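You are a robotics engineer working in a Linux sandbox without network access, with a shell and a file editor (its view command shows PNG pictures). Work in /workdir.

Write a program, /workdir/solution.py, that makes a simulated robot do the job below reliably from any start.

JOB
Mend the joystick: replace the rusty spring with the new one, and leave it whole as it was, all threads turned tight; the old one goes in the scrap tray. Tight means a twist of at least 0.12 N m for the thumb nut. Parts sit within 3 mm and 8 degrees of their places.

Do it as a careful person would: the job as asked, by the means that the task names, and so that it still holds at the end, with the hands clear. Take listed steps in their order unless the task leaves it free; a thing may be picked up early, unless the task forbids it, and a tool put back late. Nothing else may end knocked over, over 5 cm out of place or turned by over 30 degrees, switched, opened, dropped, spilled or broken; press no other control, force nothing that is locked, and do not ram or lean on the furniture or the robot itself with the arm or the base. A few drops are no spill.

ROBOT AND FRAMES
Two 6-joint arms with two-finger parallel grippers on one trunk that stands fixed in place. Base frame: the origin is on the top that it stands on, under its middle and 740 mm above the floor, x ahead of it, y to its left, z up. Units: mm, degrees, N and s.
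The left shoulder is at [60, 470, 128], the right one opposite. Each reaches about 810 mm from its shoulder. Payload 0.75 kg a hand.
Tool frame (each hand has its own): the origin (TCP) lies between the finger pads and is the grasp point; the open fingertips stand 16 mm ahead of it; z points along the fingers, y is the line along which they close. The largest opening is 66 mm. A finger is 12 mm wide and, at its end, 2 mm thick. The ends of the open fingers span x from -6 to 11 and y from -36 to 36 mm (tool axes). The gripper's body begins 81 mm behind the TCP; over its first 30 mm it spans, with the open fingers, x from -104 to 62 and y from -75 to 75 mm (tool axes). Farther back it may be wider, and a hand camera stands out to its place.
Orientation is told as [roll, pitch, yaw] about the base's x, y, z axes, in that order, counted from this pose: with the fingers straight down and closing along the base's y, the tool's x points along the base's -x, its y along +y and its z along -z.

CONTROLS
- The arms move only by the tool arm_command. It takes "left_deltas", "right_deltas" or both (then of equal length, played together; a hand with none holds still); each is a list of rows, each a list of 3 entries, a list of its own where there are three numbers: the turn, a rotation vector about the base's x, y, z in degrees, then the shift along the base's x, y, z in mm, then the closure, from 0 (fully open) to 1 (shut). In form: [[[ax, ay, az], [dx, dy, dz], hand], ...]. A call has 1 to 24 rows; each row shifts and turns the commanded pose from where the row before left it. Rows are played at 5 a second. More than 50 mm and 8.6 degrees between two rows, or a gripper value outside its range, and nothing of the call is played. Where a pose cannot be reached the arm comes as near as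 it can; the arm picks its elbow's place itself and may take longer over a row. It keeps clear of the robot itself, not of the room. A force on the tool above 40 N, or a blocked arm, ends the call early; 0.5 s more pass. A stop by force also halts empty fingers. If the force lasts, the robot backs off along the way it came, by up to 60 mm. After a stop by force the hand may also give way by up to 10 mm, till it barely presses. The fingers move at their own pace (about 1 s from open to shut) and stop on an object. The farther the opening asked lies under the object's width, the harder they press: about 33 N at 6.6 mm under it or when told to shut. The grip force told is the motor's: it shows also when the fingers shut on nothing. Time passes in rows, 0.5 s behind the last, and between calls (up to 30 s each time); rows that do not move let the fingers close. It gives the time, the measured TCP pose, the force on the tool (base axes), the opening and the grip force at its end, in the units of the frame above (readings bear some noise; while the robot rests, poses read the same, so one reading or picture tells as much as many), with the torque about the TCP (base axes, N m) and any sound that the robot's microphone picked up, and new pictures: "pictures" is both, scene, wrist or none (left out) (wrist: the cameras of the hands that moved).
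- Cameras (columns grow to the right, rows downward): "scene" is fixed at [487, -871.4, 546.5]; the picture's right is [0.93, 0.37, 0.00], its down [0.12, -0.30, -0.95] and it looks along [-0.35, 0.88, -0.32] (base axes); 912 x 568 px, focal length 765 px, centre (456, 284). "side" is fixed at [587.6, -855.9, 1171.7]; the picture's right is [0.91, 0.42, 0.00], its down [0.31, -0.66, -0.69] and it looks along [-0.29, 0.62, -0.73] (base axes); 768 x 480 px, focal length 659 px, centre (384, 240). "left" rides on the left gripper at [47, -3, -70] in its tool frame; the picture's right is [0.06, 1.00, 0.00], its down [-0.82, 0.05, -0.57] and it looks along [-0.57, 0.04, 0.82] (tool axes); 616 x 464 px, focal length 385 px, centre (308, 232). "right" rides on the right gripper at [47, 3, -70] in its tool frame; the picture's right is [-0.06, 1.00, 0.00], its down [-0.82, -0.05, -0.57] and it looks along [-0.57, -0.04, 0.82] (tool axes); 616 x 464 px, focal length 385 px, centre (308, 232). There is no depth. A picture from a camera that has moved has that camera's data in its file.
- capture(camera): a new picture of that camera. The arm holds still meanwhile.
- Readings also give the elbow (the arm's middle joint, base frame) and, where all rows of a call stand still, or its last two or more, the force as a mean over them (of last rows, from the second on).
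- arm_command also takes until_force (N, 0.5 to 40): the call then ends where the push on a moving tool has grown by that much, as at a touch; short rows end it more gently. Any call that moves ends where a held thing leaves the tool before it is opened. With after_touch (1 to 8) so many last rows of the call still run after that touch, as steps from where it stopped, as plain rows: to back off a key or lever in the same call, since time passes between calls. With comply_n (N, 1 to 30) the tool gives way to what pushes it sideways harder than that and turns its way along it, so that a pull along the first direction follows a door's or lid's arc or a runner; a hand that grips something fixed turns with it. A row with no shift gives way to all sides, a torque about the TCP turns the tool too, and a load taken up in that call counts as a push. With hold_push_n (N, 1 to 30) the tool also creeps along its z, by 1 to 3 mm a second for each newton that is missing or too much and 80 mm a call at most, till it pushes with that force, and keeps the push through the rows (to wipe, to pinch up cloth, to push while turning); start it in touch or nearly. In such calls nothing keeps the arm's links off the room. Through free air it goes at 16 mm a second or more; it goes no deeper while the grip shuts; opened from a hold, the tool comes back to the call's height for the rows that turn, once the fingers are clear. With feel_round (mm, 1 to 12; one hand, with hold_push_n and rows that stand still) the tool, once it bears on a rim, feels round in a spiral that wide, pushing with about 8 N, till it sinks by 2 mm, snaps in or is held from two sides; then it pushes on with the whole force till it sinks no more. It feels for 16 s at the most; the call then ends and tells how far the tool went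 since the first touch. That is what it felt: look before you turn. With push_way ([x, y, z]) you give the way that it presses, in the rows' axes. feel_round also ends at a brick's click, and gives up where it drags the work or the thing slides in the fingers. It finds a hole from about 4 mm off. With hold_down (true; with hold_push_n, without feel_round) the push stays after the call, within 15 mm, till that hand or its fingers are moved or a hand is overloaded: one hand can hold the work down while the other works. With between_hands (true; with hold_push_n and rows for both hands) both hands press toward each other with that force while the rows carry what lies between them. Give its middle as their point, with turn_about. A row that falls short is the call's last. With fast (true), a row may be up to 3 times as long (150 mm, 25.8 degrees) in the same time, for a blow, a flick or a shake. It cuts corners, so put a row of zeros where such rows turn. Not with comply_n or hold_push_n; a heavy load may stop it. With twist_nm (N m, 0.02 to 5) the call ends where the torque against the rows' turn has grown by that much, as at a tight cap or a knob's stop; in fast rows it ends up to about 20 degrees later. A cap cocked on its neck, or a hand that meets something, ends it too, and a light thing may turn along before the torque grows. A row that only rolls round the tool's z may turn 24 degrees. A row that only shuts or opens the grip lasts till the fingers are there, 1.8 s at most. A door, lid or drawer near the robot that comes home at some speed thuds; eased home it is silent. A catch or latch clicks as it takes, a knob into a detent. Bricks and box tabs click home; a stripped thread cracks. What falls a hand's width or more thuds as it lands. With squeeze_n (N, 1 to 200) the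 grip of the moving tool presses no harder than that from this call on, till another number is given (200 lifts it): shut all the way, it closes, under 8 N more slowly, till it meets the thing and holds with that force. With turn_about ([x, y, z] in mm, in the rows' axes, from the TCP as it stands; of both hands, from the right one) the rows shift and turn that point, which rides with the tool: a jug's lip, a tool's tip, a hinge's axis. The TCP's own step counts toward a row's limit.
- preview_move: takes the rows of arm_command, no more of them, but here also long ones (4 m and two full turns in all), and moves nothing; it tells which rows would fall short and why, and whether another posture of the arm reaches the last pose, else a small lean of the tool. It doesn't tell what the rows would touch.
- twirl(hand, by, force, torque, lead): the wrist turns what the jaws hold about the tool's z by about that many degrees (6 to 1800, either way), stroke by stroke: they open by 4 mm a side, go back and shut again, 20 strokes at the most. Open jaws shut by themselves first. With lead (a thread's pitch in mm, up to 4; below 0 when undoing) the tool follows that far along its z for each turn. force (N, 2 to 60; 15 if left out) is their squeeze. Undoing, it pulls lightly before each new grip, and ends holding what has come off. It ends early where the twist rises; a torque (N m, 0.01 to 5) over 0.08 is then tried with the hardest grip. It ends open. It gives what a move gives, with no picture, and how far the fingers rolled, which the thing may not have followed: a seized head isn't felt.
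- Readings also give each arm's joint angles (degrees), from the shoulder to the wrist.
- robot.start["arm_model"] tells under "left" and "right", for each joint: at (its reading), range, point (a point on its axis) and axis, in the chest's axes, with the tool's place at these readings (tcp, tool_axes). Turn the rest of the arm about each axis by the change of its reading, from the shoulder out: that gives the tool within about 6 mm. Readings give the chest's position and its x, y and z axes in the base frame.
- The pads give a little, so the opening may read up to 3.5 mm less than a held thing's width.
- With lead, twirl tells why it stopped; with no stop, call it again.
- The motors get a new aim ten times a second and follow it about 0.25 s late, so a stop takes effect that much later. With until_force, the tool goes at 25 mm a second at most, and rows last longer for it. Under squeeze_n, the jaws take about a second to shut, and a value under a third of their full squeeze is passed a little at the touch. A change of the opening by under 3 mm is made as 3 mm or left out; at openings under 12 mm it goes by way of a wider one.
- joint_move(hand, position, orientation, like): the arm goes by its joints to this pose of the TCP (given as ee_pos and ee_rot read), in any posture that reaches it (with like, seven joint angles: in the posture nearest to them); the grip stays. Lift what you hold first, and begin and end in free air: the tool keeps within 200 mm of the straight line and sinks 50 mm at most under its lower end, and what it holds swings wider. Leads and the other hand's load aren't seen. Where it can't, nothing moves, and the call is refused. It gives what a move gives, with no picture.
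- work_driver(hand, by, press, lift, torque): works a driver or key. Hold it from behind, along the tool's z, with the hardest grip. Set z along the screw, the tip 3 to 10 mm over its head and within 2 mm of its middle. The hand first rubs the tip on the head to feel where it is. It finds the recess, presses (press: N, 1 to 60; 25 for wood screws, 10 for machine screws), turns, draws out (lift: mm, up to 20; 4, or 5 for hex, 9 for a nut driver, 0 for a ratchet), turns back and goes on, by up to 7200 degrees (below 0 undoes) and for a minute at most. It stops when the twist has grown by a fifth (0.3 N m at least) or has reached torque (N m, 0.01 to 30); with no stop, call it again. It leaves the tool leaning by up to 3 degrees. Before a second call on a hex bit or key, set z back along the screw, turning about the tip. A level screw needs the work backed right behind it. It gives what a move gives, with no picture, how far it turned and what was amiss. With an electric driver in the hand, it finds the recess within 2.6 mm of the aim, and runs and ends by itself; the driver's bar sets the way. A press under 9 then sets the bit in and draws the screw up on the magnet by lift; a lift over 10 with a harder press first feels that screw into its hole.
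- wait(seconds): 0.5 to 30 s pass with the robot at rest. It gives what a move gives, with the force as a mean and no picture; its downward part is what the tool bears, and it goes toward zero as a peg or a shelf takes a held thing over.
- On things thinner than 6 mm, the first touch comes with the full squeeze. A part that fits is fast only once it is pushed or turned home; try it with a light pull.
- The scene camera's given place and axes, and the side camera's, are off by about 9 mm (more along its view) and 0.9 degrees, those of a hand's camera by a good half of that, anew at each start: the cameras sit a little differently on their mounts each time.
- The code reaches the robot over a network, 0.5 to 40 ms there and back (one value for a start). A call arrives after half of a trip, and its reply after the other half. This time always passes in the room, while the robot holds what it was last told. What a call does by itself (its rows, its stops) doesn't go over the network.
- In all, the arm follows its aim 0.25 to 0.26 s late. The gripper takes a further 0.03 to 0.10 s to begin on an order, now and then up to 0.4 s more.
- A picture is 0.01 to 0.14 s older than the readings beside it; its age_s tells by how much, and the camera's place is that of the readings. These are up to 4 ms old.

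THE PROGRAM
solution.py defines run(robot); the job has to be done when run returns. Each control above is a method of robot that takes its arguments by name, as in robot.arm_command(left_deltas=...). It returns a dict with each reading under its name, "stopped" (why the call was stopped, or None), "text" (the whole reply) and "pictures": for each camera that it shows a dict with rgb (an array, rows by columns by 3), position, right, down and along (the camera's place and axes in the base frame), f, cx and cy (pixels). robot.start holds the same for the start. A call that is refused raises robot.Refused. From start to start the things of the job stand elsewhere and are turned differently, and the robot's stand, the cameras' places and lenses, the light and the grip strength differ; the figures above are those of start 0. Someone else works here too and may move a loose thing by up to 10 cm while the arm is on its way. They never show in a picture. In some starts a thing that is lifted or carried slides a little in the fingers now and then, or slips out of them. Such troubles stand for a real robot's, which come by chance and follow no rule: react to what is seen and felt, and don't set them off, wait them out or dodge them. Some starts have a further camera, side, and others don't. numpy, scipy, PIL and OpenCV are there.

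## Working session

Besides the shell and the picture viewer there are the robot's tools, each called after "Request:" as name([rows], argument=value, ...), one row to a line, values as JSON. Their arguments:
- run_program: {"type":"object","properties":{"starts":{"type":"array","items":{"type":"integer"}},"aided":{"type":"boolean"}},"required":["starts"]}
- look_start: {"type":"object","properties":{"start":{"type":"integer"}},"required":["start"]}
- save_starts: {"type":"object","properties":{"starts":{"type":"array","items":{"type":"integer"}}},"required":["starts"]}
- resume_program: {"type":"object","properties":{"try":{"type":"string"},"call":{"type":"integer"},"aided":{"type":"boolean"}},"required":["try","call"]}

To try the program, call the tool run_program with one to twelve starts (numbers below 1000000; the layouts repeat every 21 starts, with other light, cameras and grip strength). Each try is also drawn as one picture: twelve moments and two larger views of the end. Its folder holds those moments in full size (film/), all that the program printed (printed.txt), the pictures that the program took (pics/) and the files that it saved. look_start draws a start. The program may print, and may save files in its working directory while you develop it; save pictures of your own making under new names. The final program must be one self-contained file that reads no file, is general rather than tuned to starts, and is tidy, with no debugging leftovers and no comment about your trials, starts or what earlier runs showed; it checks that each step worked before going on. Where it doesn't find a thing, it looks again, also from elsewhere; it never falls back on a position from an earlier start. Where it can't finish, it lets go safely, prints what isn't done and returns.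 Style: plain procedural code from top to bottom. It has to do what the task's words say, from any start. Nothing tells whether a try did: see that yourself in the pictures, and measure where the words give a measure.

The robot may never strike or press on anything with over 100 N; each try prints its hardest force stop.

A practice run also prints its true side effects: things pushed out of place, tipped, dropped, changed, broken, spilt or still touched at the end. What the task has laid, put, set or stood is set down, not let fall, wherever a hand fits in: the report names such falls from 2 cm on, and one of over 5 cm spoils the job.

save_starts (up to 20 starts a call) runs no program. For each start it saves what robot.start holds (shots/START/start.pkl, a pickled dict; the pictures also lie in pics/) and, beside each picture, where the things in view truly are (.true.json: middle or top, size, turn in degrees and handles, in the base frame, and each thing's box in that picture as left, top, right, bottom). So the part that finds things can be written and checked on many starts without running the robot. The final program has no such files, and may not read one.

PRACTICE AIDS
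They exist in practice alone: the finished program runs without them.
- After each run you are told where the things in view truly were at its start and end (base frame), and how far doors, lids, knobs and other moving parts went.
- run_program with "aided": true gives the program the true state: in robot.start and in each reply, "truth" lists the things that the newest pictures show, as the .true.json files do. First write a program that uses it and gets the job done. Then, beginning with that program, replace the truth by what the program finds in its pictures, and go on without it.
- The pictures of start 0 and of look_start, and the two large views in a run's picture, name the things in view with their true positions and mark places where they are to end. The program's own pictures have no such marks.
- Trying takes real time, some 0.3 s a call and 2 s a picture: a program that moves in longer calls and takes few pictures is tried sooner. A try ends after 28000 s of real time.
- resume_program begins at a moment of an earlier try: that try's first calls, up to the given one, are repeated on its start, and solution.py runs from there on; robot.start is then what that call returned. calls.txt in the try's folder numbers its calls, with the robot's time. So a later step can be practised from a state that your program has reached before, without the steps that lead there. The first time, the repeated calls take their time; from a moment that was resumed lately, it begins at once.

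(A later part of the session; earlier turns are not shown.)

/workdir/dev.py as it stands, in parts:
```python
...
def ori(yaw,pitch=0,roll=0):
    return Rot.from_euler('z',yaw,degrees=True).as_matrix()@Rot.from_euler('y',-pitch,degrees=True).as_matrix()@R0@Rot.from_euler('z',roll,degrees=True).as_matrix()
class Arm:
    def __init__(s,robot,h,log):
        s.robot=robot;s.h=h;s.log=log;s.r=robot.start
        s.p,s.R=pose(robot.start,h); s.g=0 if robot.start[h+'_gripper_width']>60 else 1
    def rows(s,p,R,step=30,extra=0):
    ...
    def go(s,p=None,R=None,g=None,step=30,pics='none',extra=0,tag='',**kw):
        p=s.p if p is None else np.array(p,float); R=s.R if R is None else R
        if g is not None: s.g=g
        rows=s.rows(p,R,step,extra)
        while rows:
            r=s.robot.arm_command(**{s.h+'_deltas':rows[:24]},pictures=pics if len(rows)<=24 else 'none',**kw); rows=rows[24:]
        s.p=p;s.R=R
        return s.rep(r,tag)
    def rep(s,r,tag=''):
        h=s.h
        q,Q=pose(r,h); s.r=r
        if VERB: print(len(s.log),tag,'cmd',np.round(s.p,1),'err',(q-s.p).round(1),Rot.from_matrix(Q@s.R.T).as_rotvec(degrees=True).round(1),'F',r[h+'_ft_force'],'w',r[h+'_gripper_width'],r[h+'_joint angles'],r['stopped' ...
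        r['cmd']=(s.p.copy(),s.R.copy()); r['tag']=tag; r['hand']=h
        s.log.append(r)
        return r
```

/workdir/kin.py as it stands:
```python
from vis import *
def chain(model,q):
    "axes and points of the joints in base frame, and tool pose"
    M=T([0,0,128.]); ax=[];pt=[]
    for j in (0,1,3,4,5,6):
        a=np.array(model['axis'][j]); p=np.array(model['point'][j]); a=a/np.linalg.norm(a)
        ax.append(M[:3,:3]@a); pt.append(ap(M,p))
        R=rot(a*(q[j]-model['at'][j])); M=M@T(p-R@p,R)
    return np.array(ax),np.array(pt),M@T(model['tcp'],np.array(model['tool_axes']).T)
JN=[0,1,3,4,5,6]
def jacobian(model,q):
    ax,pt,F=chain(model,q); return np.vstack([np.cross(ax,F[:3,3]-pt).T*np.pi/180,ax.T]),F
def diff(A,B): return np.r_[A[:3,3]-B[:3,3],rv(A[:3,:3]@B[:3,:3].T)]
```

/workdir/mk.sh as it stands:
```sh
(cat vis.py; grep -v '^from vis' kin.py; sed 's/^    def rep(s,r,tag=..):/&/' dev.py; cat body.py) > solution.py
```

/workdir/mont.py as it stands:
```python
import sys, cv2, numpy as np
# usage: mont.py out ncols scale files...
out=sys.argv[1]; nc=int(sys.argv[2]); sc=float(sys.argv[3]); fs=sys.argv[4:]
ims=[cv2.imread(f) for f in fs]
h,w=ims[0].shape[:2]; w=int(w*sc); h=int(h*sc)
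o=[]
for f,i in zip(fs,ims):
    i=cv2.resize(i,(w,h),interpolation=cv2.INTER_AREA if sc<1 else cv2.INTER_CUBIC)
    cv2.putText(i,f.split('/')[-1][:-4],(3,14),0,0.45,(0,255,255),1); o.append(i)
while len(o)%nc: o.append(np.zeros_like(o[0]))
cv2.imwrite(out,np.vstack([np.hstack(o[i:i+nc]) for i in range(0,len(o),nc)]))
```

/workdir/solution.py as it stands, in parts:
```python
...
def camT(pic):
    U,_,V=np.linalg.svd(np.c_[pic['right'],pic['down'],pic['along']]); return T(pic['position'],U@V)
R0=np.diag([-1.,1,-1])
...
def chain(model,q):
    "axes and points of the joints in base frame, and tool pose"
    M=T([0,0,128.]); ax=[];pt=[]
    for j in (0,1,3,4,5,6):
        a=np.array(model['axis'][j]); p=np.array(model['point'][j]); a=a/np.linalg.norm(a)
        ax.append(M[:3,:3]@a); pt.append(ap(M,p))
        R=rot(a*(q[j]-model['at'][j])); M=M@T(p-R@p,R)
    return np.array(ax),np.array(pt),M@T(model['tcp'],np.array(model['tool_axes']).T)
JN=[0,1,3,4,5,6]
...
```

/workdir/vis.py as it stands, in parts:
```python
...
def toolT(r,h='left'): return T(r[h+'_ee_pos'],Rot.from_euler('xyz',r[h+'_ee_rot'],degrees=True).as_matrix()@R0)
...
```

```bash
cd /workdir; cat > t4.py <<'EOF'
from kin import *
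np.set_printoptions(linewidth=200,suppress=True,precision=2)
for run,s in (('005_start12',12),):
    model=pickle.load(open(f'shots/{s}/start.pkl','rb'))['arm_model']['left']
    log=pickle.load(open(f'runs/{run}/log.pkl','rb'))[3:]
    J,_=jacobian(model,log[0]['left_joint angles'])
    for r in log[1:23]+log[67:89]:
        print(r['tag'],np.linalg.solve(J,diff(toolT(r),toolT(log[0]))),np.array(r['left_joint angles'])[JN],r['left_ee_pos'])
EOF
python3 t4.py
```

```text
0 0.40 [ 0.03  0.04  0.   -0.65 -0.05  0.13] [ 62.6 -31.9 124.5  32.8  42.4 137.2] [149.2, 140.1, 280.6]
0 0.80 [ 0.13  0.03 -0.03 -0.36  0.05 -0.07] [ 62.7 -31.9 124.5  33.1  42.4 137. ] [147.9, 139.8, 281.1]
0 1.20 [ 0.71  0.01  0.04 -0.49 -0.09  0.11] [ 63.2 -31.9 124.5  33.   42.4 137.1] [145.0, 139.0, 280.8]
0 1.00 [ 0.71  0.01  0.04 -0.49 -0.09  0.11] [ 63.2 -31.9 124.5  33.   42.4 137.1] [145.0, 139.0, 280.8]
0 0.80 [ 0.63  0.06 -0.05 -0.07  0.22 -0.12] [ 63.2 -31.9 124.5  33.4  42.6 136.9] [144.2, 138.9, 281.1]
0 0.60 [ 0.65  0.02 -0.01 -0.09  0.06 -0.08] [ 63.2 -31.9 124.5  33.4  42.5 136.9] [144.4, 138.8, 281.3]
0 0.40 [ 0.22 -0.   -0.01 -0.31  0.23  0.  ] [ 62.7 -31.9 124.5  33.2  42.6 137. ] [146.8, 140.0, 280.8]
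0 0.20 [ 0.13  0.05 -0.   -0.42  0.22 -0.04] [ 62.7 -31.9 124.5  32.9  42.6 137.1] [147.6, 140.1, 280.3]
0 0.00 [ 0.02  0.05 -0.03 -0.4   0.41  0.  ] [ 62.6 -31.9 124.5  33.   42.8 137.1] [147.8, 140.5, 280.2]
0 -0.20 [-0.37  0.07 -0.05 -0.3   0.21 -0.01] [ 62.1 -31.9 124.5  33.3  42.6 137. ] [150.4, 140.6, 280.8]
0 -0.40 [-0.43  0.09 -0.05 -0.    0.23 -0.21] [ 62.1 -31.9 124.5  33.4  42.6 136.9] [150.2, 140.4, 281.0]
0 -0.80 [-0.74 -0.01 -0.02 -0.13  0.24 -0.03] [ 61.8 -31.9 124.5  33.5  42.6 136.9] [152.0, 141.3, 281.2]
0 -1.20 [-1.33  0.02 -0.02 -0.28  0.24 -0.1 ] [ 61.2 -31.9 124.5  33.2  42.7 136.9] [155.7, 142.3, 280.8]
0 -1.00 [-1.34 -0.02  0.04 -0.61  0.14  0.3 ] [ 61.2 -31.9 124.5  32.8  42.6 137.4] [156.5, 142.7, 280.3]
0 -0.80 [-1.34  0.    0.01 -0.65  0.13  0.27] [ 61.3 -31.9 124.5  32.7  42.5 137.5] [156.6, 142.6, 280.4]
0 -0.60 [-1.19 -0.03  0.02 -0.74  0.24  0.56] [ 61.3 -31.9 124.5  32.9  42.8 137.4] [155.6, 142.7, 280.2]
0 -0.40 [-1.12 -0.03  0.03 -0.3   0.22  0.15] [ 61.4 -31.9 124.5  33.2  42.7 137.1] [154.5, 142.2, 280.7]
0 -0.20 [-0.8   0.04 -0.03 -0.6   0.16  0.21] [ 61.7 -31.9 124.5  32.9  42.6 137.2] [153.4, 141.6, 280.5]
0 0.00 [-0.79  0.04 -0.04 -0.59  0.46  0.21] [ 61.7 -31.9 124.5  33.   42.9 137.2] [152.7, 142.0, 280.0]
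0 0.20 [-0.82  0.05 -0.01 -0.13  0.43 -0.17] [ 61.7 -31.9 124.5  33.2  42.8 137. ] [152.1, 141.6, 280.4]
0 0.40 [-0.2  -0.09  0.02 -0.5   0.04 -0.03] [ 62.3 -32.  124.5  32.9  42.4 137.1] [149.9, 140.8, 281.2]
0 0.00 [-0.22 -0.06 -0.05 -0.23  0.26 -0.04] [ 62.3 -32.  124.5  33.2  42.6 137.1] [149.1, 140.7, 281.5]
4 0.70 [-0.33 -0.21  0.14  0.01 -0.19  0.12] [ 62.1 -32.1 124.7  33.6  42.3 137.1] [150.0, 140.7, 282.1]
4 1.40 [-0.48 -0.19  0.17  1.28 -0.01 -0.23] [ 62.1 -32.2 124.7  34.5  42.4 137. ] [148.3, 140.0, 283.1]
4 2.10 [-0.39 -0.24  0.13  1.54 -0.05  0.13] [ 62.1 -32.1 124.7  35.1  42.4 137. ] [147.4, 139.6, 284.1]
4 1.75 [-0.42 -0.25  0.15  1.59 -0.02 -0.17] [ 62.1 -32.2 124.7  35.1  42.4 136.9] [147.4, 139.7, 284.0]
4 1.40 [-0.37 -0.29  0.17  1.42 -0.1  -0.01] [ 62.1 -32.2 124.7  35.   42.4 136.9] [147.5, 139.8, 284.0]
4 1.05 [-0.41 -0.23  0.09  1.38  0.04 -0.17] [ 62.1 -32.2 124.7  35.   42.4 136.8] [147.6, 139.8, 283.9]
4 0.70 [-0.38 -0.17  0.08  0.51  0.14 -0.22] [ 62.1 -32.2 124.7  34.   42.5 136.8] [148.8, 140.6, 282.3]
4 0.35 [-0.46 -0.16  0.12  0.41  0.17 -0.44] [ 62.1 -32.2 124.7  33.7  42.6 136.8] [149.3, 140.9, 281.8]
4 0.00 [-0.32 -0.25  0.14 -0.23  0.12 -0.04] [ 62.1 -32.1 124.7  33.4  42.6 136.8] [149.6, 141.5, 281.4]
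4 -0.35 [-0.35 -0.26  0.14 -0.51  0.11 -0.09] [ 62.1 -32.1 124.7  33.1  42.6 136.8] [150.3, 141.8, 281.2]
4 -0.70 [-0.47 -0.19  0.14 -0.7   0.17 -0.4 ] [ 62.1 -32.1 124.7  32.6  42.6 136.8] [151.2, 142.1, 280.4]
4 -1.40 [-0.33 -0.22  0.1  -1.64  0.19 -0.1 ] [ 62.1 -32.1 124.7  32.   42.6 136.8] [152.0, 142.8, 279.6]
4 -2.10 [-0.39 -0.22  0.13 -1.96  0.21 -0.16] [ 62.1 -32.2 124.7  31.6  42.6 136.8] [152.8, 143.3, 278.9]
4 -1.75 [-0.42 -0.26  0.19 -1.82  0.13 -0.28] [ 62.1 -32.2 124.7  31.6  42.6 136.8] [152.8, 143.3, 279.0]
4 -1.40 [-0.38 -0.15  0.09 -1.5   0.21 -0.07] [ 62.1 -32.2 124.7  32.   42.6 137. ] [152.1, 142.6, 279.4]
4 -1.05 [-0.28 -0.21  0.16 -1.46 -0.17  0.08] [ 62.2 -32.1 124.7  32.1  42.4 137. ] [152.2, 142.1, 280.1]
4 -0.70 [-0.36 -0.24  0.13 -0.73 -0.2   0.  ] [ 62.1 -32.2 124.7  32.8  42.2 137. ] [151.5, 141.5, 281.4]
4 -0.35 [-0.38 -0.21  0.1  -0.73 -0.18 -0.  ] [ 62.1 -32.2 124.7  32.8  42.2 137. ] [151.6, 141.4, 281.5]
4 0.00 [-0.32 -0.2   0.19 -0.94 -0.17  0.39] [ 62.2 -32.1 124.7  32.6  42.4 137.4] [151.5, 141.7, 280.4]
4 0.35 [-0.4  -0.17  0.13 -0.49 -0.12  0.26] [ 62.2 -32.1 124.7  32.9  42.3 137.4] [151.2, 141.3, 281.2]
4 0.70 [-0.32 -0.22  0.12  0.71  0.01 -0.45] [ 62.1 -32.2 124.7  34.2  42.5 136.5] [148.3, 140.3, 282.8]
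4 0.00 [-0.37 -0.2   0.09  0.3  -0.09 -0.53] [ 62.1 -32.2 124.7  33.8  42.3 136.4] [149.6, 140.5, 282.6]
```

```bash
cd /workdir
cat > core.py <<'EOF'
from types import SimpleNamespace

import cv2
import numpy as np
from scipy.optimize import least_squares
from scipy.spatial.transform import Rotation

inv = np.linalg.inv
UP = np.array([0.0, 0.0, 1.0])
TOOL_DOWN = np.diag([-1.0, 1.0, -1.0])
JOINTS = [0, 1, 3, 4, 5, 6]
DEAD_BAND = np.array([0.25, 0.35, 0.42, 0.12, 0.15, 0.3])


# ---------------------------------------------------------------- geometry

def rot(vector):
    return Rotation.from_rotvec(vector, degrees=True).as_matrix()


def rotvec(matrix):
    return Rotation.from_matrix(matrix).as_rotvec(degrees=True)


def frame(place=(0, 0, 0), axes=np.eye(3)):
    pose = np.eye(4)
    pose[:3, :3], pose[:3, 3] = axes, place
    return pose


def upright(place, yaw=0.0):
    return frame(place, rot([0, 0, yaw]))


def carry(pose, points):
    return np.asarray(points) @ pose[:3, :3].T + pose[:3, 3]


def gap(a, b):
    return np.r_[a[:3, 3] - b[:3, 3], rotvec(a[:3, :3] @ b[:3, :3].T)]


def nudged(pose, step):
    return frame(pose[:3, 3] + step[:3], rot(step[3:]) @ pose[:3, :3])


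def raised(pose, height):
    return frame(height * UP) @ pose


def attitude(bearing, lean=0.0):
    """Tool axes with the camera toward bearing and the hand leaning back that way by lean."""
    return rot([0, 0, bearing + 180]) @ rot([0, -lean, 0]) @ rot([0, 0, 180 * 0]) @ TOOL_DOWN if False else \
        rot([0, 0, bearing]) @ rot([0, lean, 0]) @ rot([0, 0, 180]) @ TOOL_DOWN


# ---------------------------------------------------------------- shapes

def slab(a, b, corner, z0, z1, top=0.0, bottom=0.0, at=(0, 0)):
    arc = np.linspace(0, np.pi / 2, 7)
    levels = [(z1 - top * (1 - np.sin(u)), top * (1 - np.cos(u))) for u in arc[::2]]
    levels += [(z0 + bottom * (1 - np.sin(u)), bottom * (1 - np.cos(u))) for u in arc[::2]]
    points = []
    for z, inset in levels:
        r = max(corner - inset, 0)
        for k, (sx, sy) in enumerate([(1, 1), (-1, 1), (-1, -1), (1, -1)]):
            points.append(np.c_[at[0] + sx * (a / 2 - inset - r) + r * np.cos(arc + k * np.pi / 2),
                                at[1] + sy * (b / 2 - inset - r) + r * np.sin(arc + k * np.pi / 2),
                                np.full(len(arc), z)])
    return np.vstack(points)


def lathe(profile, at=(0, 0)):
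    t = np.linspace(0, 2 * np.pi, 48, endpoint=False)
    return np.vstack([np.c_[at[0] + r * np.cos(t), at[1] + r * np.sin(t), np.full(len(t), z)] for r, z in profile])


def fingers(width):
    tip = [(x, y, 17.0) for x in (-2.6, 7.4) for y in (0, 1.6)]
    root = [(x, y, -34.0) for x in (-19.4, 18.5) for y in (4.3, 22.4)]
    one = np.array(tip + root) + [0, width / 2, 0]
    return [one * [1, -1, 1], one]


BASE = [slab(170, 150, 7.5, 0, 34.3, 7, 5.5), lathe([(36, 34), (25, 44), (15, 50)]),
        lathe([(12, 42), (12, 42.2)], (60, 50))] + \
       [slab(15.2, 11.3, 1, 37.8, 38.3, at=(x, -56.8)) for x in (-16, -38, -60)]
STACK = {
    'spring': (50, [lathe([(15, 0), (15, 30)])]),
    'cup': (80, [lathe([(19.5, 0), (19.5, 7), (13, 16)])]),
    'collar': (96, [lathe([(14, 0), (14, 16)])]),
    'rest': (112, [slab(56.4, 68.4, 14.3, 0, 16, 4, 1)]),
    'grip': (128, [slab(32, 40, 10, 0, 60)]),
    'head': (188, [slab(44.1, 48.1, 10.3, 0, 32, 4.2, 3)]),
    'nut': (221, [lathe([(10.5, 5), (10.5, 15.6)])]),
    'cap': (238, [lathe([(9, 0), (9, 13.4), (6.4, 16)])]),
}


# ---------------------------------------------------------------- outlines in pictures

def lens(picture):
    return np.array([picture['f'], picture['cx'] - 0.5, picture['cy'] - 0.5])


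def camera_pose(picture):
    u, _, v = np.linalg.svd(np.c_[picture['right'], picture['down'], picture['along']])
    return frame(picture['position'], u @ v)


def project(k, points):
    return points[..., :2] / points[..., 2:] * k[0] + k[1:]


def contrast(rgb):
    image = np.sqrt(cv2.GaussianBlur(rgb.astype(np.float32), (0, 0), 0.7) + 8) * 16
    grey = image.mean(2, keepdims=True)
    return grey + 2 * (image - grey)


def outline(k, cloud, step):
    cloud = cloud[cloud[:, 2] > 8]
    if len(cloud) < 4:
        return None
    flat = project(k, cloud)
    hull = cv2.convexHull(flat.astype(np.float32), returnPoints=False)[:, 0]
    hull = np.r_[hull, hull[0]]
    side = np.diff(flat[hull], axis=0)
    length = np.hypot(*side.T) + 1e-9
    run = np.r_[0, np.cumsum(length)]
    at = np.arange(step / 2, run[-1], step)
    i = np.searchsorted(run, at) - 1
    part = ((at - run[i]) / length[i])[:, None]
    pixels = flat[hull[i]] + part * side[i]
    nearness = (1 - part) / cloud[hull[i], 2:] + part / cloud[hull[i + 1], 2:]
    points = np.c_[(pixels - k[1:]) / k[0], np.ones(len(at))] / nearness
    return points, pixels, np.c_[side[i, 1], -side[i, 0]] / length[i, None], flat[hull]


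def paint(mask, polygon, margin):
    polygon = np.clip(polygon, -8000, 8000).round().astype(np.int32)
    cv2.fillConvexPoly(mask, polygon, 1)
    if margin:
        cv2.polylines(mask, [polygon], True, 1, 2 * margin)


def shade(view, clouds, margin=4, mask=None):
    mask = np.zeros(view.image.shape[:2], np.uint8) if mask is None else mask.copy()
    for cloud in clouds:
        shape = outline(view.k, cloud, 1e6)
        if shape:
            paint(mask, shape[3], margin)
    return mask


def contours(view, clouds, hidden, step=4):
    hidden = hidden.copy()
    rows, columns = hidden.shape
    found = [(np.zeros((0, 3)), np.zeros((0, 2)), np.zeros((0, 2)), np.zeros(0, int))]
    for index in reversed(range(len(clouds))):
        shape = outline(view.k, clouds[index], step)
        if shape is None:
            continue
        points, pixels, normals, polygon = shape
        seen = (pixels > 4).all(1) & (pixels < [columns - 5, rows - 5]).all(1)
        at = pixels[seen].round().astype(int)
        seen[seen] = hidden[at[:, 1], at[:, 0]] == 0
        found.append((points[seen], pixels[seen], normals[seen], np.full(seen.sum(), index)))
        paint(hidden, polygon, 3)
    return [np.concatenate(x) for x in zip(*found)]


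def sample(image, pixels):
    pixels = pixels.astype(np.float32)
    return cv2.remap(image, pixels[..., 0], pixels[..., 1], cv2.INTER_LINEAR, borderMode=cv2.BORDER_REPLICATE)


def edges(image, pixels, normals, reach):
    t = np.arange(-reach - 1, reach + 1.01, 0.5)
    along = np.c_[-normals[:, 1], normals[:, 0]]
    line = pixels[:, None] + t[None, :, None] * normals[:, None]
    profile = sum(sample(image, line + s * along[:, None]) for s in (-1.5, 0, 1.5)) / 3
    slope, t = np.linalg.norm(profile[:, 4:] - profile[:, :-4], axis=2) / 2, t[2:-2]
    peak = np.zeros_like(slope)
    middle = slope[:, 1:-1]
    peak[:, 1:-1] = middle * (middle >= slope[:, 2:]) * (middle > slope[:, :-2])
    j = np.clip((np.sqrt(peak) * np.exp(-0.5 * (t / reach) ** 2)).argmax(1), 1, len(t) - 2)
    i = np.arange(len(j))
    a, b, c = slope[i, j - 1], slope[i, j], slope[i, j + 1]
    return t[j] + 0.25 * np.clip((a - c) / np.minimum(a - 2 * b + c, -1e-6), -1, 1), peak[i, j]


def best_shift(image, pixels, normals, reach):
    gx, gy = (cv2.Sobel(image, cv2.CV_32F, *order) / 8 for order in ((1, 0), (0, 1)))
    size = 2 * reach + 1
    votes = np.zeros((size, size))
    sector = np.round(np.arctan2(normals[:, 1], normals[:, 0]) / np.pi * 8) % 8
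    for s in np.unique(sector):
        c, n = np.cos(s * np.pi / 8), np.sin(s * np.pi / 8)
        edge = np.linalg.norm(gx * c + gy * n, axis=2) - 0.5 * np.linalg.norm(gy * c - gx * n, axis=2)
        edge = cv2.dilate(np.clip(edge, 0, 10).astype(np.float32), np.ones((5, 5)))
        edge = np.pad(cv2.GaussianBlur(edge, (0, 0), 2), reach)
        for x, y in pixels[sector == s].round().astype(int):
            votes += edge[y:y + size, x:x + size]
    return np.array(np.unravel_index(votes.argmax(), votes.shape))[::-1] - reach


def track(view, shape, pose, hidden, spread, reaches=(10, 7, 5, 3, 2, 2), prior=None, keep=None):
    """Fit the outline of shape, posed in the camera's frame, to the picture's edges.

    spread: how far (mm, degrees, along and about the shape's own axes) it may lie from prior.
    """
    prior = pose if prior is None else prior
    stiffness = np.diag(1 / np.asarray(spread, float) ** 2)
    quality, knowledge = 0.0, stiffness
    for reach in reaches:
        points, pixels, normals, _ = contours(view, [carry(pose, c) for c in shape], hidden)
        own = carry(inv(pose), points)
        if keep:
            points, pixels, normals, own = (x[keep(own)] for x in (points, pixels, normals, own))
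        if len(points) < 8:
            return pose, 0.0, stiffness
        offset, strength = edges(view.image, pixels, normals, reach)
        pull = np.c_[normals, -(normals * points[:, :2]).sum(1) / points[:, 2]] * view.k[0] / points[:, 2:]
        pull = pull @ pose[:3, :3]
        slope = np.c_[pull, np.radians(np.cross(own, pull))]
        astray = gap(inv(prior) @ pose, np.eye(4))
        step = np.zeros(6)
        for _ in range(5):
            miss = offset - slope @ step
            weight = np.clip(strength / 8, 0, 1) ** 2 / (1 + (4 * miss / reach) ** 2) ** 2
            knowledge = slope.T @ (slope * weight[:, None]) * 2 / reach + stiffness
            step = np.linalg.solve(knowledge, slope.T @ (weight * offset) * 2 / reach - stiffness @ astray)
        pose = pose @ frame(step[:3], rot(step[3:]))
        quality = np.mean((abs(miss) < 1) & (strength > 3))
    return pose, quality, knowledge


def slide_onto(view, shape, pose, hidden, reach, swing=True, keep=None):
    points, pixels, normals, _ = contours(view, [carry(pose, c) for c in shape], hidden)
    if keep:
        good = keep(carry(inv(pose), points))
        points, pixels, normals = points[good], pixels[good], normals[good]
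    if len(points) < 8:
        return pose
    du, dv = best_shift(view.image, pixels, normals, reach) / view.k[0]
    return frame(np.array([du, dv, 0]) * np.median(points[:, 2])) @ pose


# ---------------------------------------------------------------- the arms

def chain(model, angles):
    pose, axes, points = frame([0, 0, 128]), [], []
    for j, angle in zip(JOINTS, angles):
        axis, point = np.array(model['axis'][j]), np.array(model['point'][j])
        axis /= np.linalg.norm(axis)
        axes.append(pose[:3, :3] @ axis)
        points.append(carry(pose, point))
        turn = rot(axis * (angle - model['at'][j]))
        pose = pose @ frame(point - turn @ point, turn)
    u, _, v = np.linalg.svd(np.array(model['tool_axes']).T)
    pose = pose @ frame(model['tcp'], u @ v)
    return pose, np.vstack([np.radians(np.cross(axes, pose[:3, 3] - points)).T, np.array(axes).T])


def note(arm, reply):
    arm.reply = reply
    arm.angles = np.array(reply[arm.hand + '_joint angles'])[JOINTS]
    turn = Rotation.from_euler('xyz', reply[arm.hand + '_ee_rot'], degrees=True).as_matrix()
    arm.read = frame(reply[arm.hand + '_ee_pos'], turn @ TOOL_DOWN)
    arm.width = reply[arm.hand + '_gripper_width']
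    arm.force = np.array(reply[arm.hand + '_ft_force'])
    arm.pose = true_pose(arm, arm.angles, arm.read, arm.offsets)
    LOG(arm, reply)
    return reply


def true_pose(arm, angles, read, offsets):
    return chain(arm.model, angles + offsets)[0] @ inv(chain(arm.model, angles)[0]) @ read


def make_arm(robot, hand):
    arm = SimpleNamespace(robot=robot, hand=hand, model=robot.start['arm_model'][hand], offsets=np.zeros(6),
                          slack=np.zeros(6), closure=0.0, sightings=[])
    note(arm, robot.start)
    arm.camera = arm.told_camera = inv(arm.read) @ camera_pose(robot.start['pictures'][hand])
    return arm


def command(arm, steps, **options):
    rows = [[list(map(float, s[3:])), list(map(float, s[:3])), float(arm.closure)] for s in steps]
    for first in range(0, len(rows), 24):
        note(arm, arm.robot.arm_command(**{arm.hand + '_deltas': rows[first:first + 24]}, **options))
        if arm.reply['stopped']:
            break
    return arm.reply


def move(arm, target, pace=25.0, rest=0, **options):
    """One straight move of the true tool pose, with the joints' friction fed forward."""
    way = gap(target, arm.pose)
    count = int(max(1, np.ceil(np.linalg.norm(way[:3]) / pace), np.ceil(np.linalg.norm(way[3:]) / 7)))
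    start, angles = arm.pose, arm.angles.copy()
    bias = inv(chain(arm.model, angles)[0]) @ arm.read
    slack = arm.slack.copy()
    aim, steps, before = chain(arm.model, angles + slack)[0] @ bias, [], arm.angles
    for i in range(1, count + 1):
        last = angles.copy()
        for _ in range(3):
            pose, slope = chain(arm.model, angles + arm.offsets)
            miss = gap(nudged(start, way * i / count), pose @ bias)
            angles = angles + np.linalg.solve(slope.T @ slope + 1e-4 * np.eye(6), slope.T @ miss)
        turning = np.clip((angles - last) / 0.08, -1, 1)
        slack = slack + abs(turning) * (np.sign(turning) * DEAD_BAND - slack)
        onward = chain(arm.model, angles + slack)[0] @ bias
        steps.append(gap(onward, aim))
        aim = onward
    command(arm, steps + [np.zeros(6)] * rest, **options)
    arm.slack = np.clip(slack + angles - arm.angles, -DEAD_BAND, DEAD_BAND)
    return gap(target, arm.pose)


def settle(arm, target, within=1.2, tries=4, pace=25.0):
    for _ in range(tries):
        miss = move(arm, target, pace, rest=1)
        if np.linalg.norm(miss[:3] * [1, 1, 0.7]) < within and np.linalg.norm(miss[3:]) < within:
            break
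    return miss


def jaws(arm, opening, **options):
    arm.closure = float(np.clip(1 - opening / 66, 0, 1))
    command(arm, [np.zeros(6)] * 2, **options)
    return arm.width


def look(arm):
    picture = arm.robot.capture(camera=arm.hand)['pictures'][arm.hand]
    view = SimpleNamespace(rgb=picture['rgb'], image=contrast(picture['rgb']), k=lens(picture),
                           angles=arm.angles, read=arm.read, width=arm.width)
    PIC(arm, view)
    return view


def finger_shade(arm, view):
    clouds = [np.vstack([f, f[4:] * [1.2, 1, 1] + [0, 0, -12]]) for f in fingers(view.width)]
    return shade(view, [carry(inv(arm.camera), c) for c in clouds], 6)


def find_camera(arm, view):
    tool, nothing = inv(arm.camera), np.zeros(view.image.shape[:2], np.uint8)
    near_tip = lambda own: own[:, 2] > -20
    shape = fingers(view.width)
    guess = slide_onto(view, shape, tool, nothing, 60, keep=near_tip)
    tool, quality, _ = track(view, shape, guess, nothing, [8, 8, 8, 0.1, 0.1, 0.2],
                             (24, 20, 14, 10, 7, 5, 3, 2, 2), tool, near_tip)
    arm.camera = arm.finger_camera = inv(tool)
    return quality


def joystick_shape(parts):
    return BASE + [c + STACK[name][0] * UP for name in parts for c in STACK[name][1]]


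def sight_joystick(job, arm, view, reach=0):
    shape, hidden = joystick_shape(job.parts), finger_shade(arm, view)
    pose = inv(arm.pose @ arm.camera) @ job.joystick
    if reach:
        pose = slide_onto(view, shape, pose, hidden, reach)
    pose, quality, knowledge = track(view, shape, pose, hidden, [30, 30, 30, 4, 4, 4],
                                     (14, 10, 7, 5, 3, 2, 2) if reach else (7, 5, 3, 2, 2))
    return pose, quality, knowledge


def calibrate(job, arm):
    start = job.joystick
    lift = frame([0, 0, 200])

    def misses(x):
        camera = nudged(arm.finger_camera, x[9:])
        joystick = nudged(start, np.r_[x[6:8], 0, 0, 0, x[8]])
        out = [x[:6] / 1.5, x[6:9] / 50, gap(frame() @ camera @ inv(arm.finger_camera), np.eye(4)) / [1, 1, 1, .4, .4, .6]]
        for view, seen in arm.sightings:
            pose = true_pose(arm, view.angles, view.read, x[:6]) @ camera @ seen
            out.append(gap(pose @ lift, joystick @ lift) / [0.7, 0.7, 0.7, 0.25, 0.25, 0.25])
        return np.concatenate(out)

    fit = least_squares(misses, np.r_[arm.offsets, np.zeros(9)], loss='soft_l1', diff_step=None, max_nfev=12)
    x = fit.x
    arm.offsets, arm.camera = x[:6], nudged(arm.finger_camera, x[9:])
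    job.joystick = nudged(start, np.r_[x[6:8], 0, 0, 0, x[8]])
    arm.pose = true_pose(arm, arm.angles, arm.read, arm.offsets)
    return fit.fun
EOF
python3 - <<'EOF'
s=open('/workdir/core.py').read()
s=s.replace("""    return rot([0, 0, bearing + 180]) @ rot([0, -lean, 0]) @ rot([0, 0, 180 * 0]) @ TOOL_DOWN if False else \\
        rot([0, 0, bearing])""","    return rot([0, 0, bearing])")
open('/workdir/core.py','w').write(s)
EOF
cat > dbg.py <<'EOF'

import pickle
np.set_printoptions(linewidth=200, suppress=True, precision=1)
DBG = SimpleNamespace(calls=[], views=[], tag='', n=0)
def LOG(arm, reply):
    DBG.calls.append(dict(hand=arm.hand, tag=DBG.tag, pose=arm.pose, **{k: v for k, v in reply.items() if k not in ('pictures', 'arm_model')}))
def PIC(arm, view):
    DBG.views.append(dict(hand=arm.hand, tag=DBG.tag, rgb=view.rgb, k=view.k, angles=view.angles, read=view.read, width=view.width, pose=arm.pose, camera=arm.camera, call=len(DBG.calls)))
    cv2.imwrite('v%03d.png' % (len(DBG.views) - 1), view.rgb[:, :, ::-1])
def SAY(arm, *a):
    print('[c%d v%d t%.0f]' % (len(DBG.calls), len(DBG.views) - 1, arm.reply['time_s']), *a)
def DUMP():
    pickle.dump(dict(calls=DBG.calls, views=DBG.views), open('log.pkl', 'wb'))
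def TRUTH(arm, *names):
    t = arm.reply.get('truth')
    if t:
        t = t['things'] if isinstance(t, dict) else t
        return [(x['name'], x.get('centre'), x['yaw'], x.get('tilt')) for x in t if any(n in x['name'] for n in names)]
EOF
echo 'cat core.py dbg.py body.py > solution.py' > mk.sh
cat > body.py <<'EOF'

def st(L, tag):
    SAY(L, tag, 'p', L.pose[:3, 3], 'F', L.force, 'T', L.reply['left_ft_torque'], 'w', L.width, L.reply['stopped'])
def extra(L):
    print('   ', [l for l in L.reply['text'].split('\n') if not l.startswith(('left_', 'right_', 'chest', 'time_s'))])
def run(robot):
    try: main(robot)
    finally: DUMP()
def main(robot):
    L = make_arm(robot, 'left')
    job = SimpleNamespace(joystick=upright([150, 100, 0], -90), parts=list(STACK))
    def at(p, b, lean=0): return frame(job.joystick[:3, 3] + p, attitude(b, lean))
    move(L, at([0, 30, 330], 90 - 90))
    print(L.angles)
    move(L, at([0, 30, 330], 0), rest=2)
EOF
python3 - <<'EOF'
exec(open('/workdir/core.py').read())
import sys; sys.path.insert(0,'/workdir')
from dev import ori
for b,l in ((90,55),(0,0),(0,55)):
    print(attitude(b,l).round(2)); print(ori(b,-l).round(2))
EOF
```

```text
[[ 0.    1.   -0.  ]
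 [ 0.57 -0.   -0.82]
 [-0.82  0.   -0.57]]
[[-0.   -1.   -0.  ]
 [-0.57  0.   -0.82]
 [ 0.82  0.   -0.57]]
[[ 1. -0.  0.]
 [-0. -1.  0.]
 [ 0.  0. -1.]]
[[-1.  0.  0.]
 [ 0.  1.  0.]
 [ 0.  0. -1.]]
[[ 0.57 -0.   -0.82]
 [-0.   -1.    0.  ]
 [-0.82  0.   -0.57]]
[[-0.57  0.   -0.82]
 [ 0.    1.    0.  ]
 [ 0.82  0.   -0.57]]
```

```bash
cd /workdir; python3 - <<'EOF'
s=open('/workdir/core.py').read()
s=s.replace("rot([0, lean, 0]) @ rot([0, 0, 180]) @ TOOL_DOWN","rot([0, lean, 0]) @ TOOL_DOWN").replace("Tool axes with the camera toward bearing and the hand leaning back that way by lean.","Tool axes of a hand that leans back toward bearing by lean, its camera on the upper side.")
open('/workdir/core.py','w').write(s)
EOF
cat > common.py <<'EOF'

def st(L, tag):
    SAY(L, tag, 'p', L.pose[:3, 3], 'F', L.force, 'T', L.reply[L.hand + '_ft_torque'], 'w', L.width, L.reply['stopped'] or '')
def extra(L):
    print('   ', [l for l in L.reply['text'].split('\n') if not l.startswith(('left_', 'right_', 'chest', 'time_s', 'truth', 'left joints'))])
def run(robot):
    try: main(robot)
    finally: DUMP()
def calib(robot, J):
    L = make_arm(robot, 'left')
    job = SimpleNamespace(joystick=J, parts=list(STACK))
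    def at(p, b, lean=0): return frame(job.joystick[:3, 3] + p, attitude(b, lean))
    for i, (p, b, l) in enumerate([([0, 0, 320], -60, 0), ([0, 0, 320], 0, 0), ([40, 0, 280], 0, 45), ([0, 0, 320], 70, 0), ([0, 60, 290], 90, 55), ([0, 70, 200], 90, 60), ([0, 60, 300], 90, 50)]):
        move(L, at(p, b, l), rest=3)
        v = look(L)
        if i == 0: print('fingers', find_camera(L, v), gap(L.camera, L.told_camera))
        pose, q, _ = sight_joystick(job, L, v, 50 if i < 3 else 20)
        before = gap(L.pose @ L.camera @ pose @ frame([0, 0, 200]), job.joystick @ frame([0, 0, 200]))
        L.sightings.append((v, pose)); res = calibrate(job, L)
        print(i, 'q %.2f' % q, before, 'offs', L.offsets, 'J', gap(job.joystick, J), 'cam', gap(L.camera, L.finger_camera))
    print(res[15:].reshape(-1, 6))
    return L, job, at
EOF
echo 'cat core.py dbg.py common.py body.py > solution.py' > mk.sh
cat > body.py <<'EOF'
def main(robot):
    L, job, at = calib(robot, upright([150, 100, 0], -90))
    def down(p, b=0, lean=0, n=5):
        move(L, frame(p, attitude(b, lean)), pace=4, until_force=n); st(L, 'down')
    move(L, at([0, 0, 300], 0)); jaws(L, 40)
    print(settle(L, at([0, 0, 280], 0))); look(L)
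    print(settle(L, at([0, 0, 257], 0), pace=8)); look(L)
    jaws(L, 0); st(L, 'cap'); look(L)
    for z in (259, 262, 266, 272, 280, 295):
        move(L, at([0, 0, z], 0), pace=3, rest=1); st(L, 'pull'); extra(L)
    look(L); job.parts.remove('cap')
    move(L, frame([200, 230, 295], attitude(0))); move(L, frame([200, 230, 40], attitude(0)), rest=2); look(L)
    down([200, 230, 10]); look(L); jaws(L, 40); move(L, frame([200, 230, 60], attitude(0)), rest=2); look(L)
    move(L, frame([200, 230, 295], attitude(0)))
    print(settle(L, at([0, 0, 290], 0))); look(L)
    print(settle(L, at([0, 0, 242], 0), pace=8)); look(L)
    for k in range(3):
        note(L, robot.twirl(hand='left', by=-1800, force=25, lead=-1.0)); st(L, 'twirl'); extra(L); look(L)
        if L.width < 23: break
    L.closure = 1.0
    move(L, raised(L.pose, 30), pace=3, rest=2); st(L, 'lift'); look(L)
EOF
sh mk.sh
```

```text
(no output)
```

Request:
run_program(starts=[1], aided=true)

```text
start 1: the program ran to its end; ended at 133 s after 56 calls; force stops 0; side effects: none; picture: runs/007_start1/film.png
truly, at the start (base frame, mm): new spring middle [22.0, 248.0, 15.0], turned -38.0 degrees; spring cup middle [150.0, 100.0, 88.0], turned -90.0 degrees; spacer collar middle [150.0, 100.0, 104.0], turned -90.0 degrees; hand rest middle [150.0, 100.0, 120.0], turned -90.0 degrees; rubber grip middle [150.0, 100.0, 158.0], turned -90.0 degrees; stick head middle [148.0, 100.0, 204.0], turned -90.0 degrees; thumb nut middle [150.0, 100.0, 229.0], turned -90.0 degrees; end cap middle [150.0, 100.0, 246.0], turned -90.0 degrees; rusty spring middle [150.0, 100.0, 65.0], turned -90.0 degrees; scrap top [80.0, -200.0, 4.0], turned -90.0 degrees; pliers middle [453.0, -443.0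, 8.0], turned -75.0 degrees; joystick leaflet middle [484.0, 341.0, 133.0], turned -96.0 degrees; torch middle [600.0, -400.0, 22.0], turned -100.0 degrees; joystick base middle [150.0, 100.0, 123.0], turned -90.0 degrees
truly, at the end (base frame, mm): new spring middle [22.0, 248.0, 15.0], turned -38.0 degrees; spring cup middle [149.0, 101.0, 88.0], turned -90.0 degrees; spacer collar middle [149.0, 101.0, 104.0], turned -90.0 degrees; hand rest middle [149.0, 101.0, 120.0], turned -90.0 degrees; rubber grip middle [149.0, 101.0, 158.0], turned -90.0 degrees; stick head middle [148.0, 101.0, 204.0], turned -90.0 degrees; thumb nut middle [149.0, 101.0, 229.0], turned -14.0 degrees; end cap middle [199.0, 236.0, 8.0], turned -90.0 degrees; rusty spring middle [149.0, 101.0, 65.0], turned -90.0 degrees; scrap top [80.0, -200.0, 4.0], turned -90.0 degrees; joystick base middle [149.0, 101.0, 123.0], turned -90.0 degrees; pliers middle [453.0, -443.0, 8.0], turned -75.0 degrees; scrap tray middle [80.0, -200.0, 13.0], turned -90.0 degrees; torch middle [600.0, -400.0, 22.0], turned -100.0 degrees
2  0.3] offs [ 0.   0.  -0.6 -0.4  1.7  2.2] J [-4.  -0.1  0.   0.   0.   0.2] cam [ 0.7 -0.4 -0.1 -0.2 -0.3 -0.2]
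4 q 0.95 [ 0.5 -1.1  0.9 -0.4 -0.  -0.1] offs [ 0.  -0.  -0.4 -0.4  1.7  2.2] J [-3.9  0.2  0.   0.   0.   0.2] cam [ 0.8 -0.2 -0.7 -0.1 -0.4 -0.2]
5 q 0.88 [ 0.6  0.1  1.  -0.4 -0.  -0. ] offs [ 0.  -0.1 -0.3 -0.4  1.6  2.2] J [-3.8  0.7  0.   0.   0.   0.2] cam [ 0.9 -0.1 -0.8 -0.1 -0.4 -0.2]
6 q 0.95 [ 0.1 -0.5 -0.9 -0.2 -0.1 -0. ] offs [ 0.  -0.  -0.4 -0.4  1.7  2.2] J [-3.7  0.4  0.   0.   0.   0.2] cam [ 1.  -0.1 -0.9 -0.1 -0.5 -0.2]
[[-0.1 -0.2  0.2  0.1 -0.6 -0.4]
 [ 0.  -0.1 -0.1  0.  -0.7 -0.3]
 [ 0.   0.2  0.2  0.   0.6  0.2]
 [-0.4  0.5 -0.3  0.6 -1.   0.8]
 [ 0.  -0.1 -0.4 -0.4 -0.1 -0.1]
 [ 0.4  0.2  0.9 -1.1 -0.1  0. ]
 [ 0.1 -0.5 -0.9 -0.6 -0.2 -0.1]]
[ 0.1  0.3 -0.2  0.2  0.2  0.3]
[-0.4 -0.2 -0.7  0.3  0.3 -0.1]
[c16 v8 t34] cap p [147.2 100.5 257.8] F [-0.8  2.5  0.4] T [-0.04, -0.05, 0.12] w 16.9 
[c17 v9 t36] pull p [147.2 100.3 257.8] F [ 0.1  7.  -4.5] T [-0.26, 0.03, -0.08] w 16.9 
    []
[c18 v9 t37] pull p [147.3 100.2 257.6] F [  0.1   4.  -10.5] T [-0.26, -0.12, 0.0] w 16.9 
    []
[c19 v9 t38] pull p [143.6 100.1 267.3] F [ 1.  -0.1 -3.3] T [0.08, 0.01, 0.04] w 16.9 
    ['heard: pop']
[c20 v9 t39] pull p [144.7 100.2 274.2] F [-0.5 -0.1 -4.7] T [0.02, 0.06, 0.06] w 16.9 
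    []
[c21 v9 t40] pull p [145.9 100.9 284.1] F [-2.3  8.3 -6.6] T [-0.11, -0.01, 0.11] w 16.9 
    []
[c22 v9 t42] pull p [146.4 100.  296.7] F [-2.6  9.8 -6.8] T [-0.05, -0.07, -0.01] w 16.9 
    []
[c25 v11 t49] down p [197.5 236.7  20.2] F [ 0.  -1.   1.9] T [-0.02, 0.01, 0.06] w 16.9 stopped in row 7 (left hand): the force on the tool changed by as much as was asked; the commanded pose now lies on the row's line, as far along as the tool got
[-0.2  0.4  0.4 -0.2 -0.   0.3]
[-0.7  0.3 -1.6  0.5  0.1 -0. ]
[c36 v15 t126] twirl p [147.7 101.  264.5] F [-2.2  4.4 -5.3] T [-0.06, -0.13, 0.04] w 65.9 the force on the tool changed by as much as was asked; the commanded pose is now the measured one
    ['stopped: the force on the tool changed by as much as was asked; the commanded pose is now the measured one', 'fingers rolled: -92.0', 'strokes: 3']
[c37 v16 t130] twirl p [148.2  99.3 265. ] F [ 1.7 -8.6  3.4] T [0.08, 0.01, 0.01] w 0.0 the jaws are shut, and hold nothing
    ['fingers rolled: 0.0', 'strokes: 0', 'stopped: the jaws are shut, and hold nothing']
[c38 v17 t133] lift p [146.9 101.2 301.5] F [-2.6  8.7 -7. ] T [-0.04, -0.1, 0.01] w 0.0
```

```bash
cd /workdir; head -5 runs/007_start1/printed.txt; python3 mont.py tmp/a.png 4 0.7 runs/007_start1/v0{08,09,10,11,12,13,14,15}.png
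```

```text
fingers 0.8494623655913979 [-2.2  4.6  4.4 -0.  -0.1  0.1]
0 q 0.95 [-5.1 -7.4 -3.1 -1.   0.3 -2.4] offs [-0.1 -0.4 -0.1 -0.5  1.2  0. ] J [-3.6  0.4  0.   0.   0.  -2.2] cam [-0.1 -0.1 -0.1 -0.1  0.1 -0. ]
1 q 0.86 [ 0.6 -0.5 -0.1 -0.4  0.2 -0. ] offs [-0.  -0.4 -0.1 -0.5  1.5  0.1] J [-4.1  1.8  0.   0.   0.  -2.2] cam [ 0.4  0.1  0.  -0.1 -0.2 -0. ]
2 q 0.85 [-1.2 -1.5  0.4 -1.8  0.3  0.9] offs [ 0.   0.  -0.7 -0.4  1.8  2.3] J [-3.8  0.   0.   0.   0.   0.2] cam [ 0.6 -0.3 -0.  -0.1 -0.3 -0.2]
3 q 0.96 [ 0.1  0.4 -0.3 -0.1 -0.2  0.3] offs [ 0.   0.  -0.6 -0.4  1.7  2.2] J [-4.  -0.1  0.   0.   0.   0.2] cam [ 0.7 -0.4 -0.1 -0.2 -0.3 -0.2]
```

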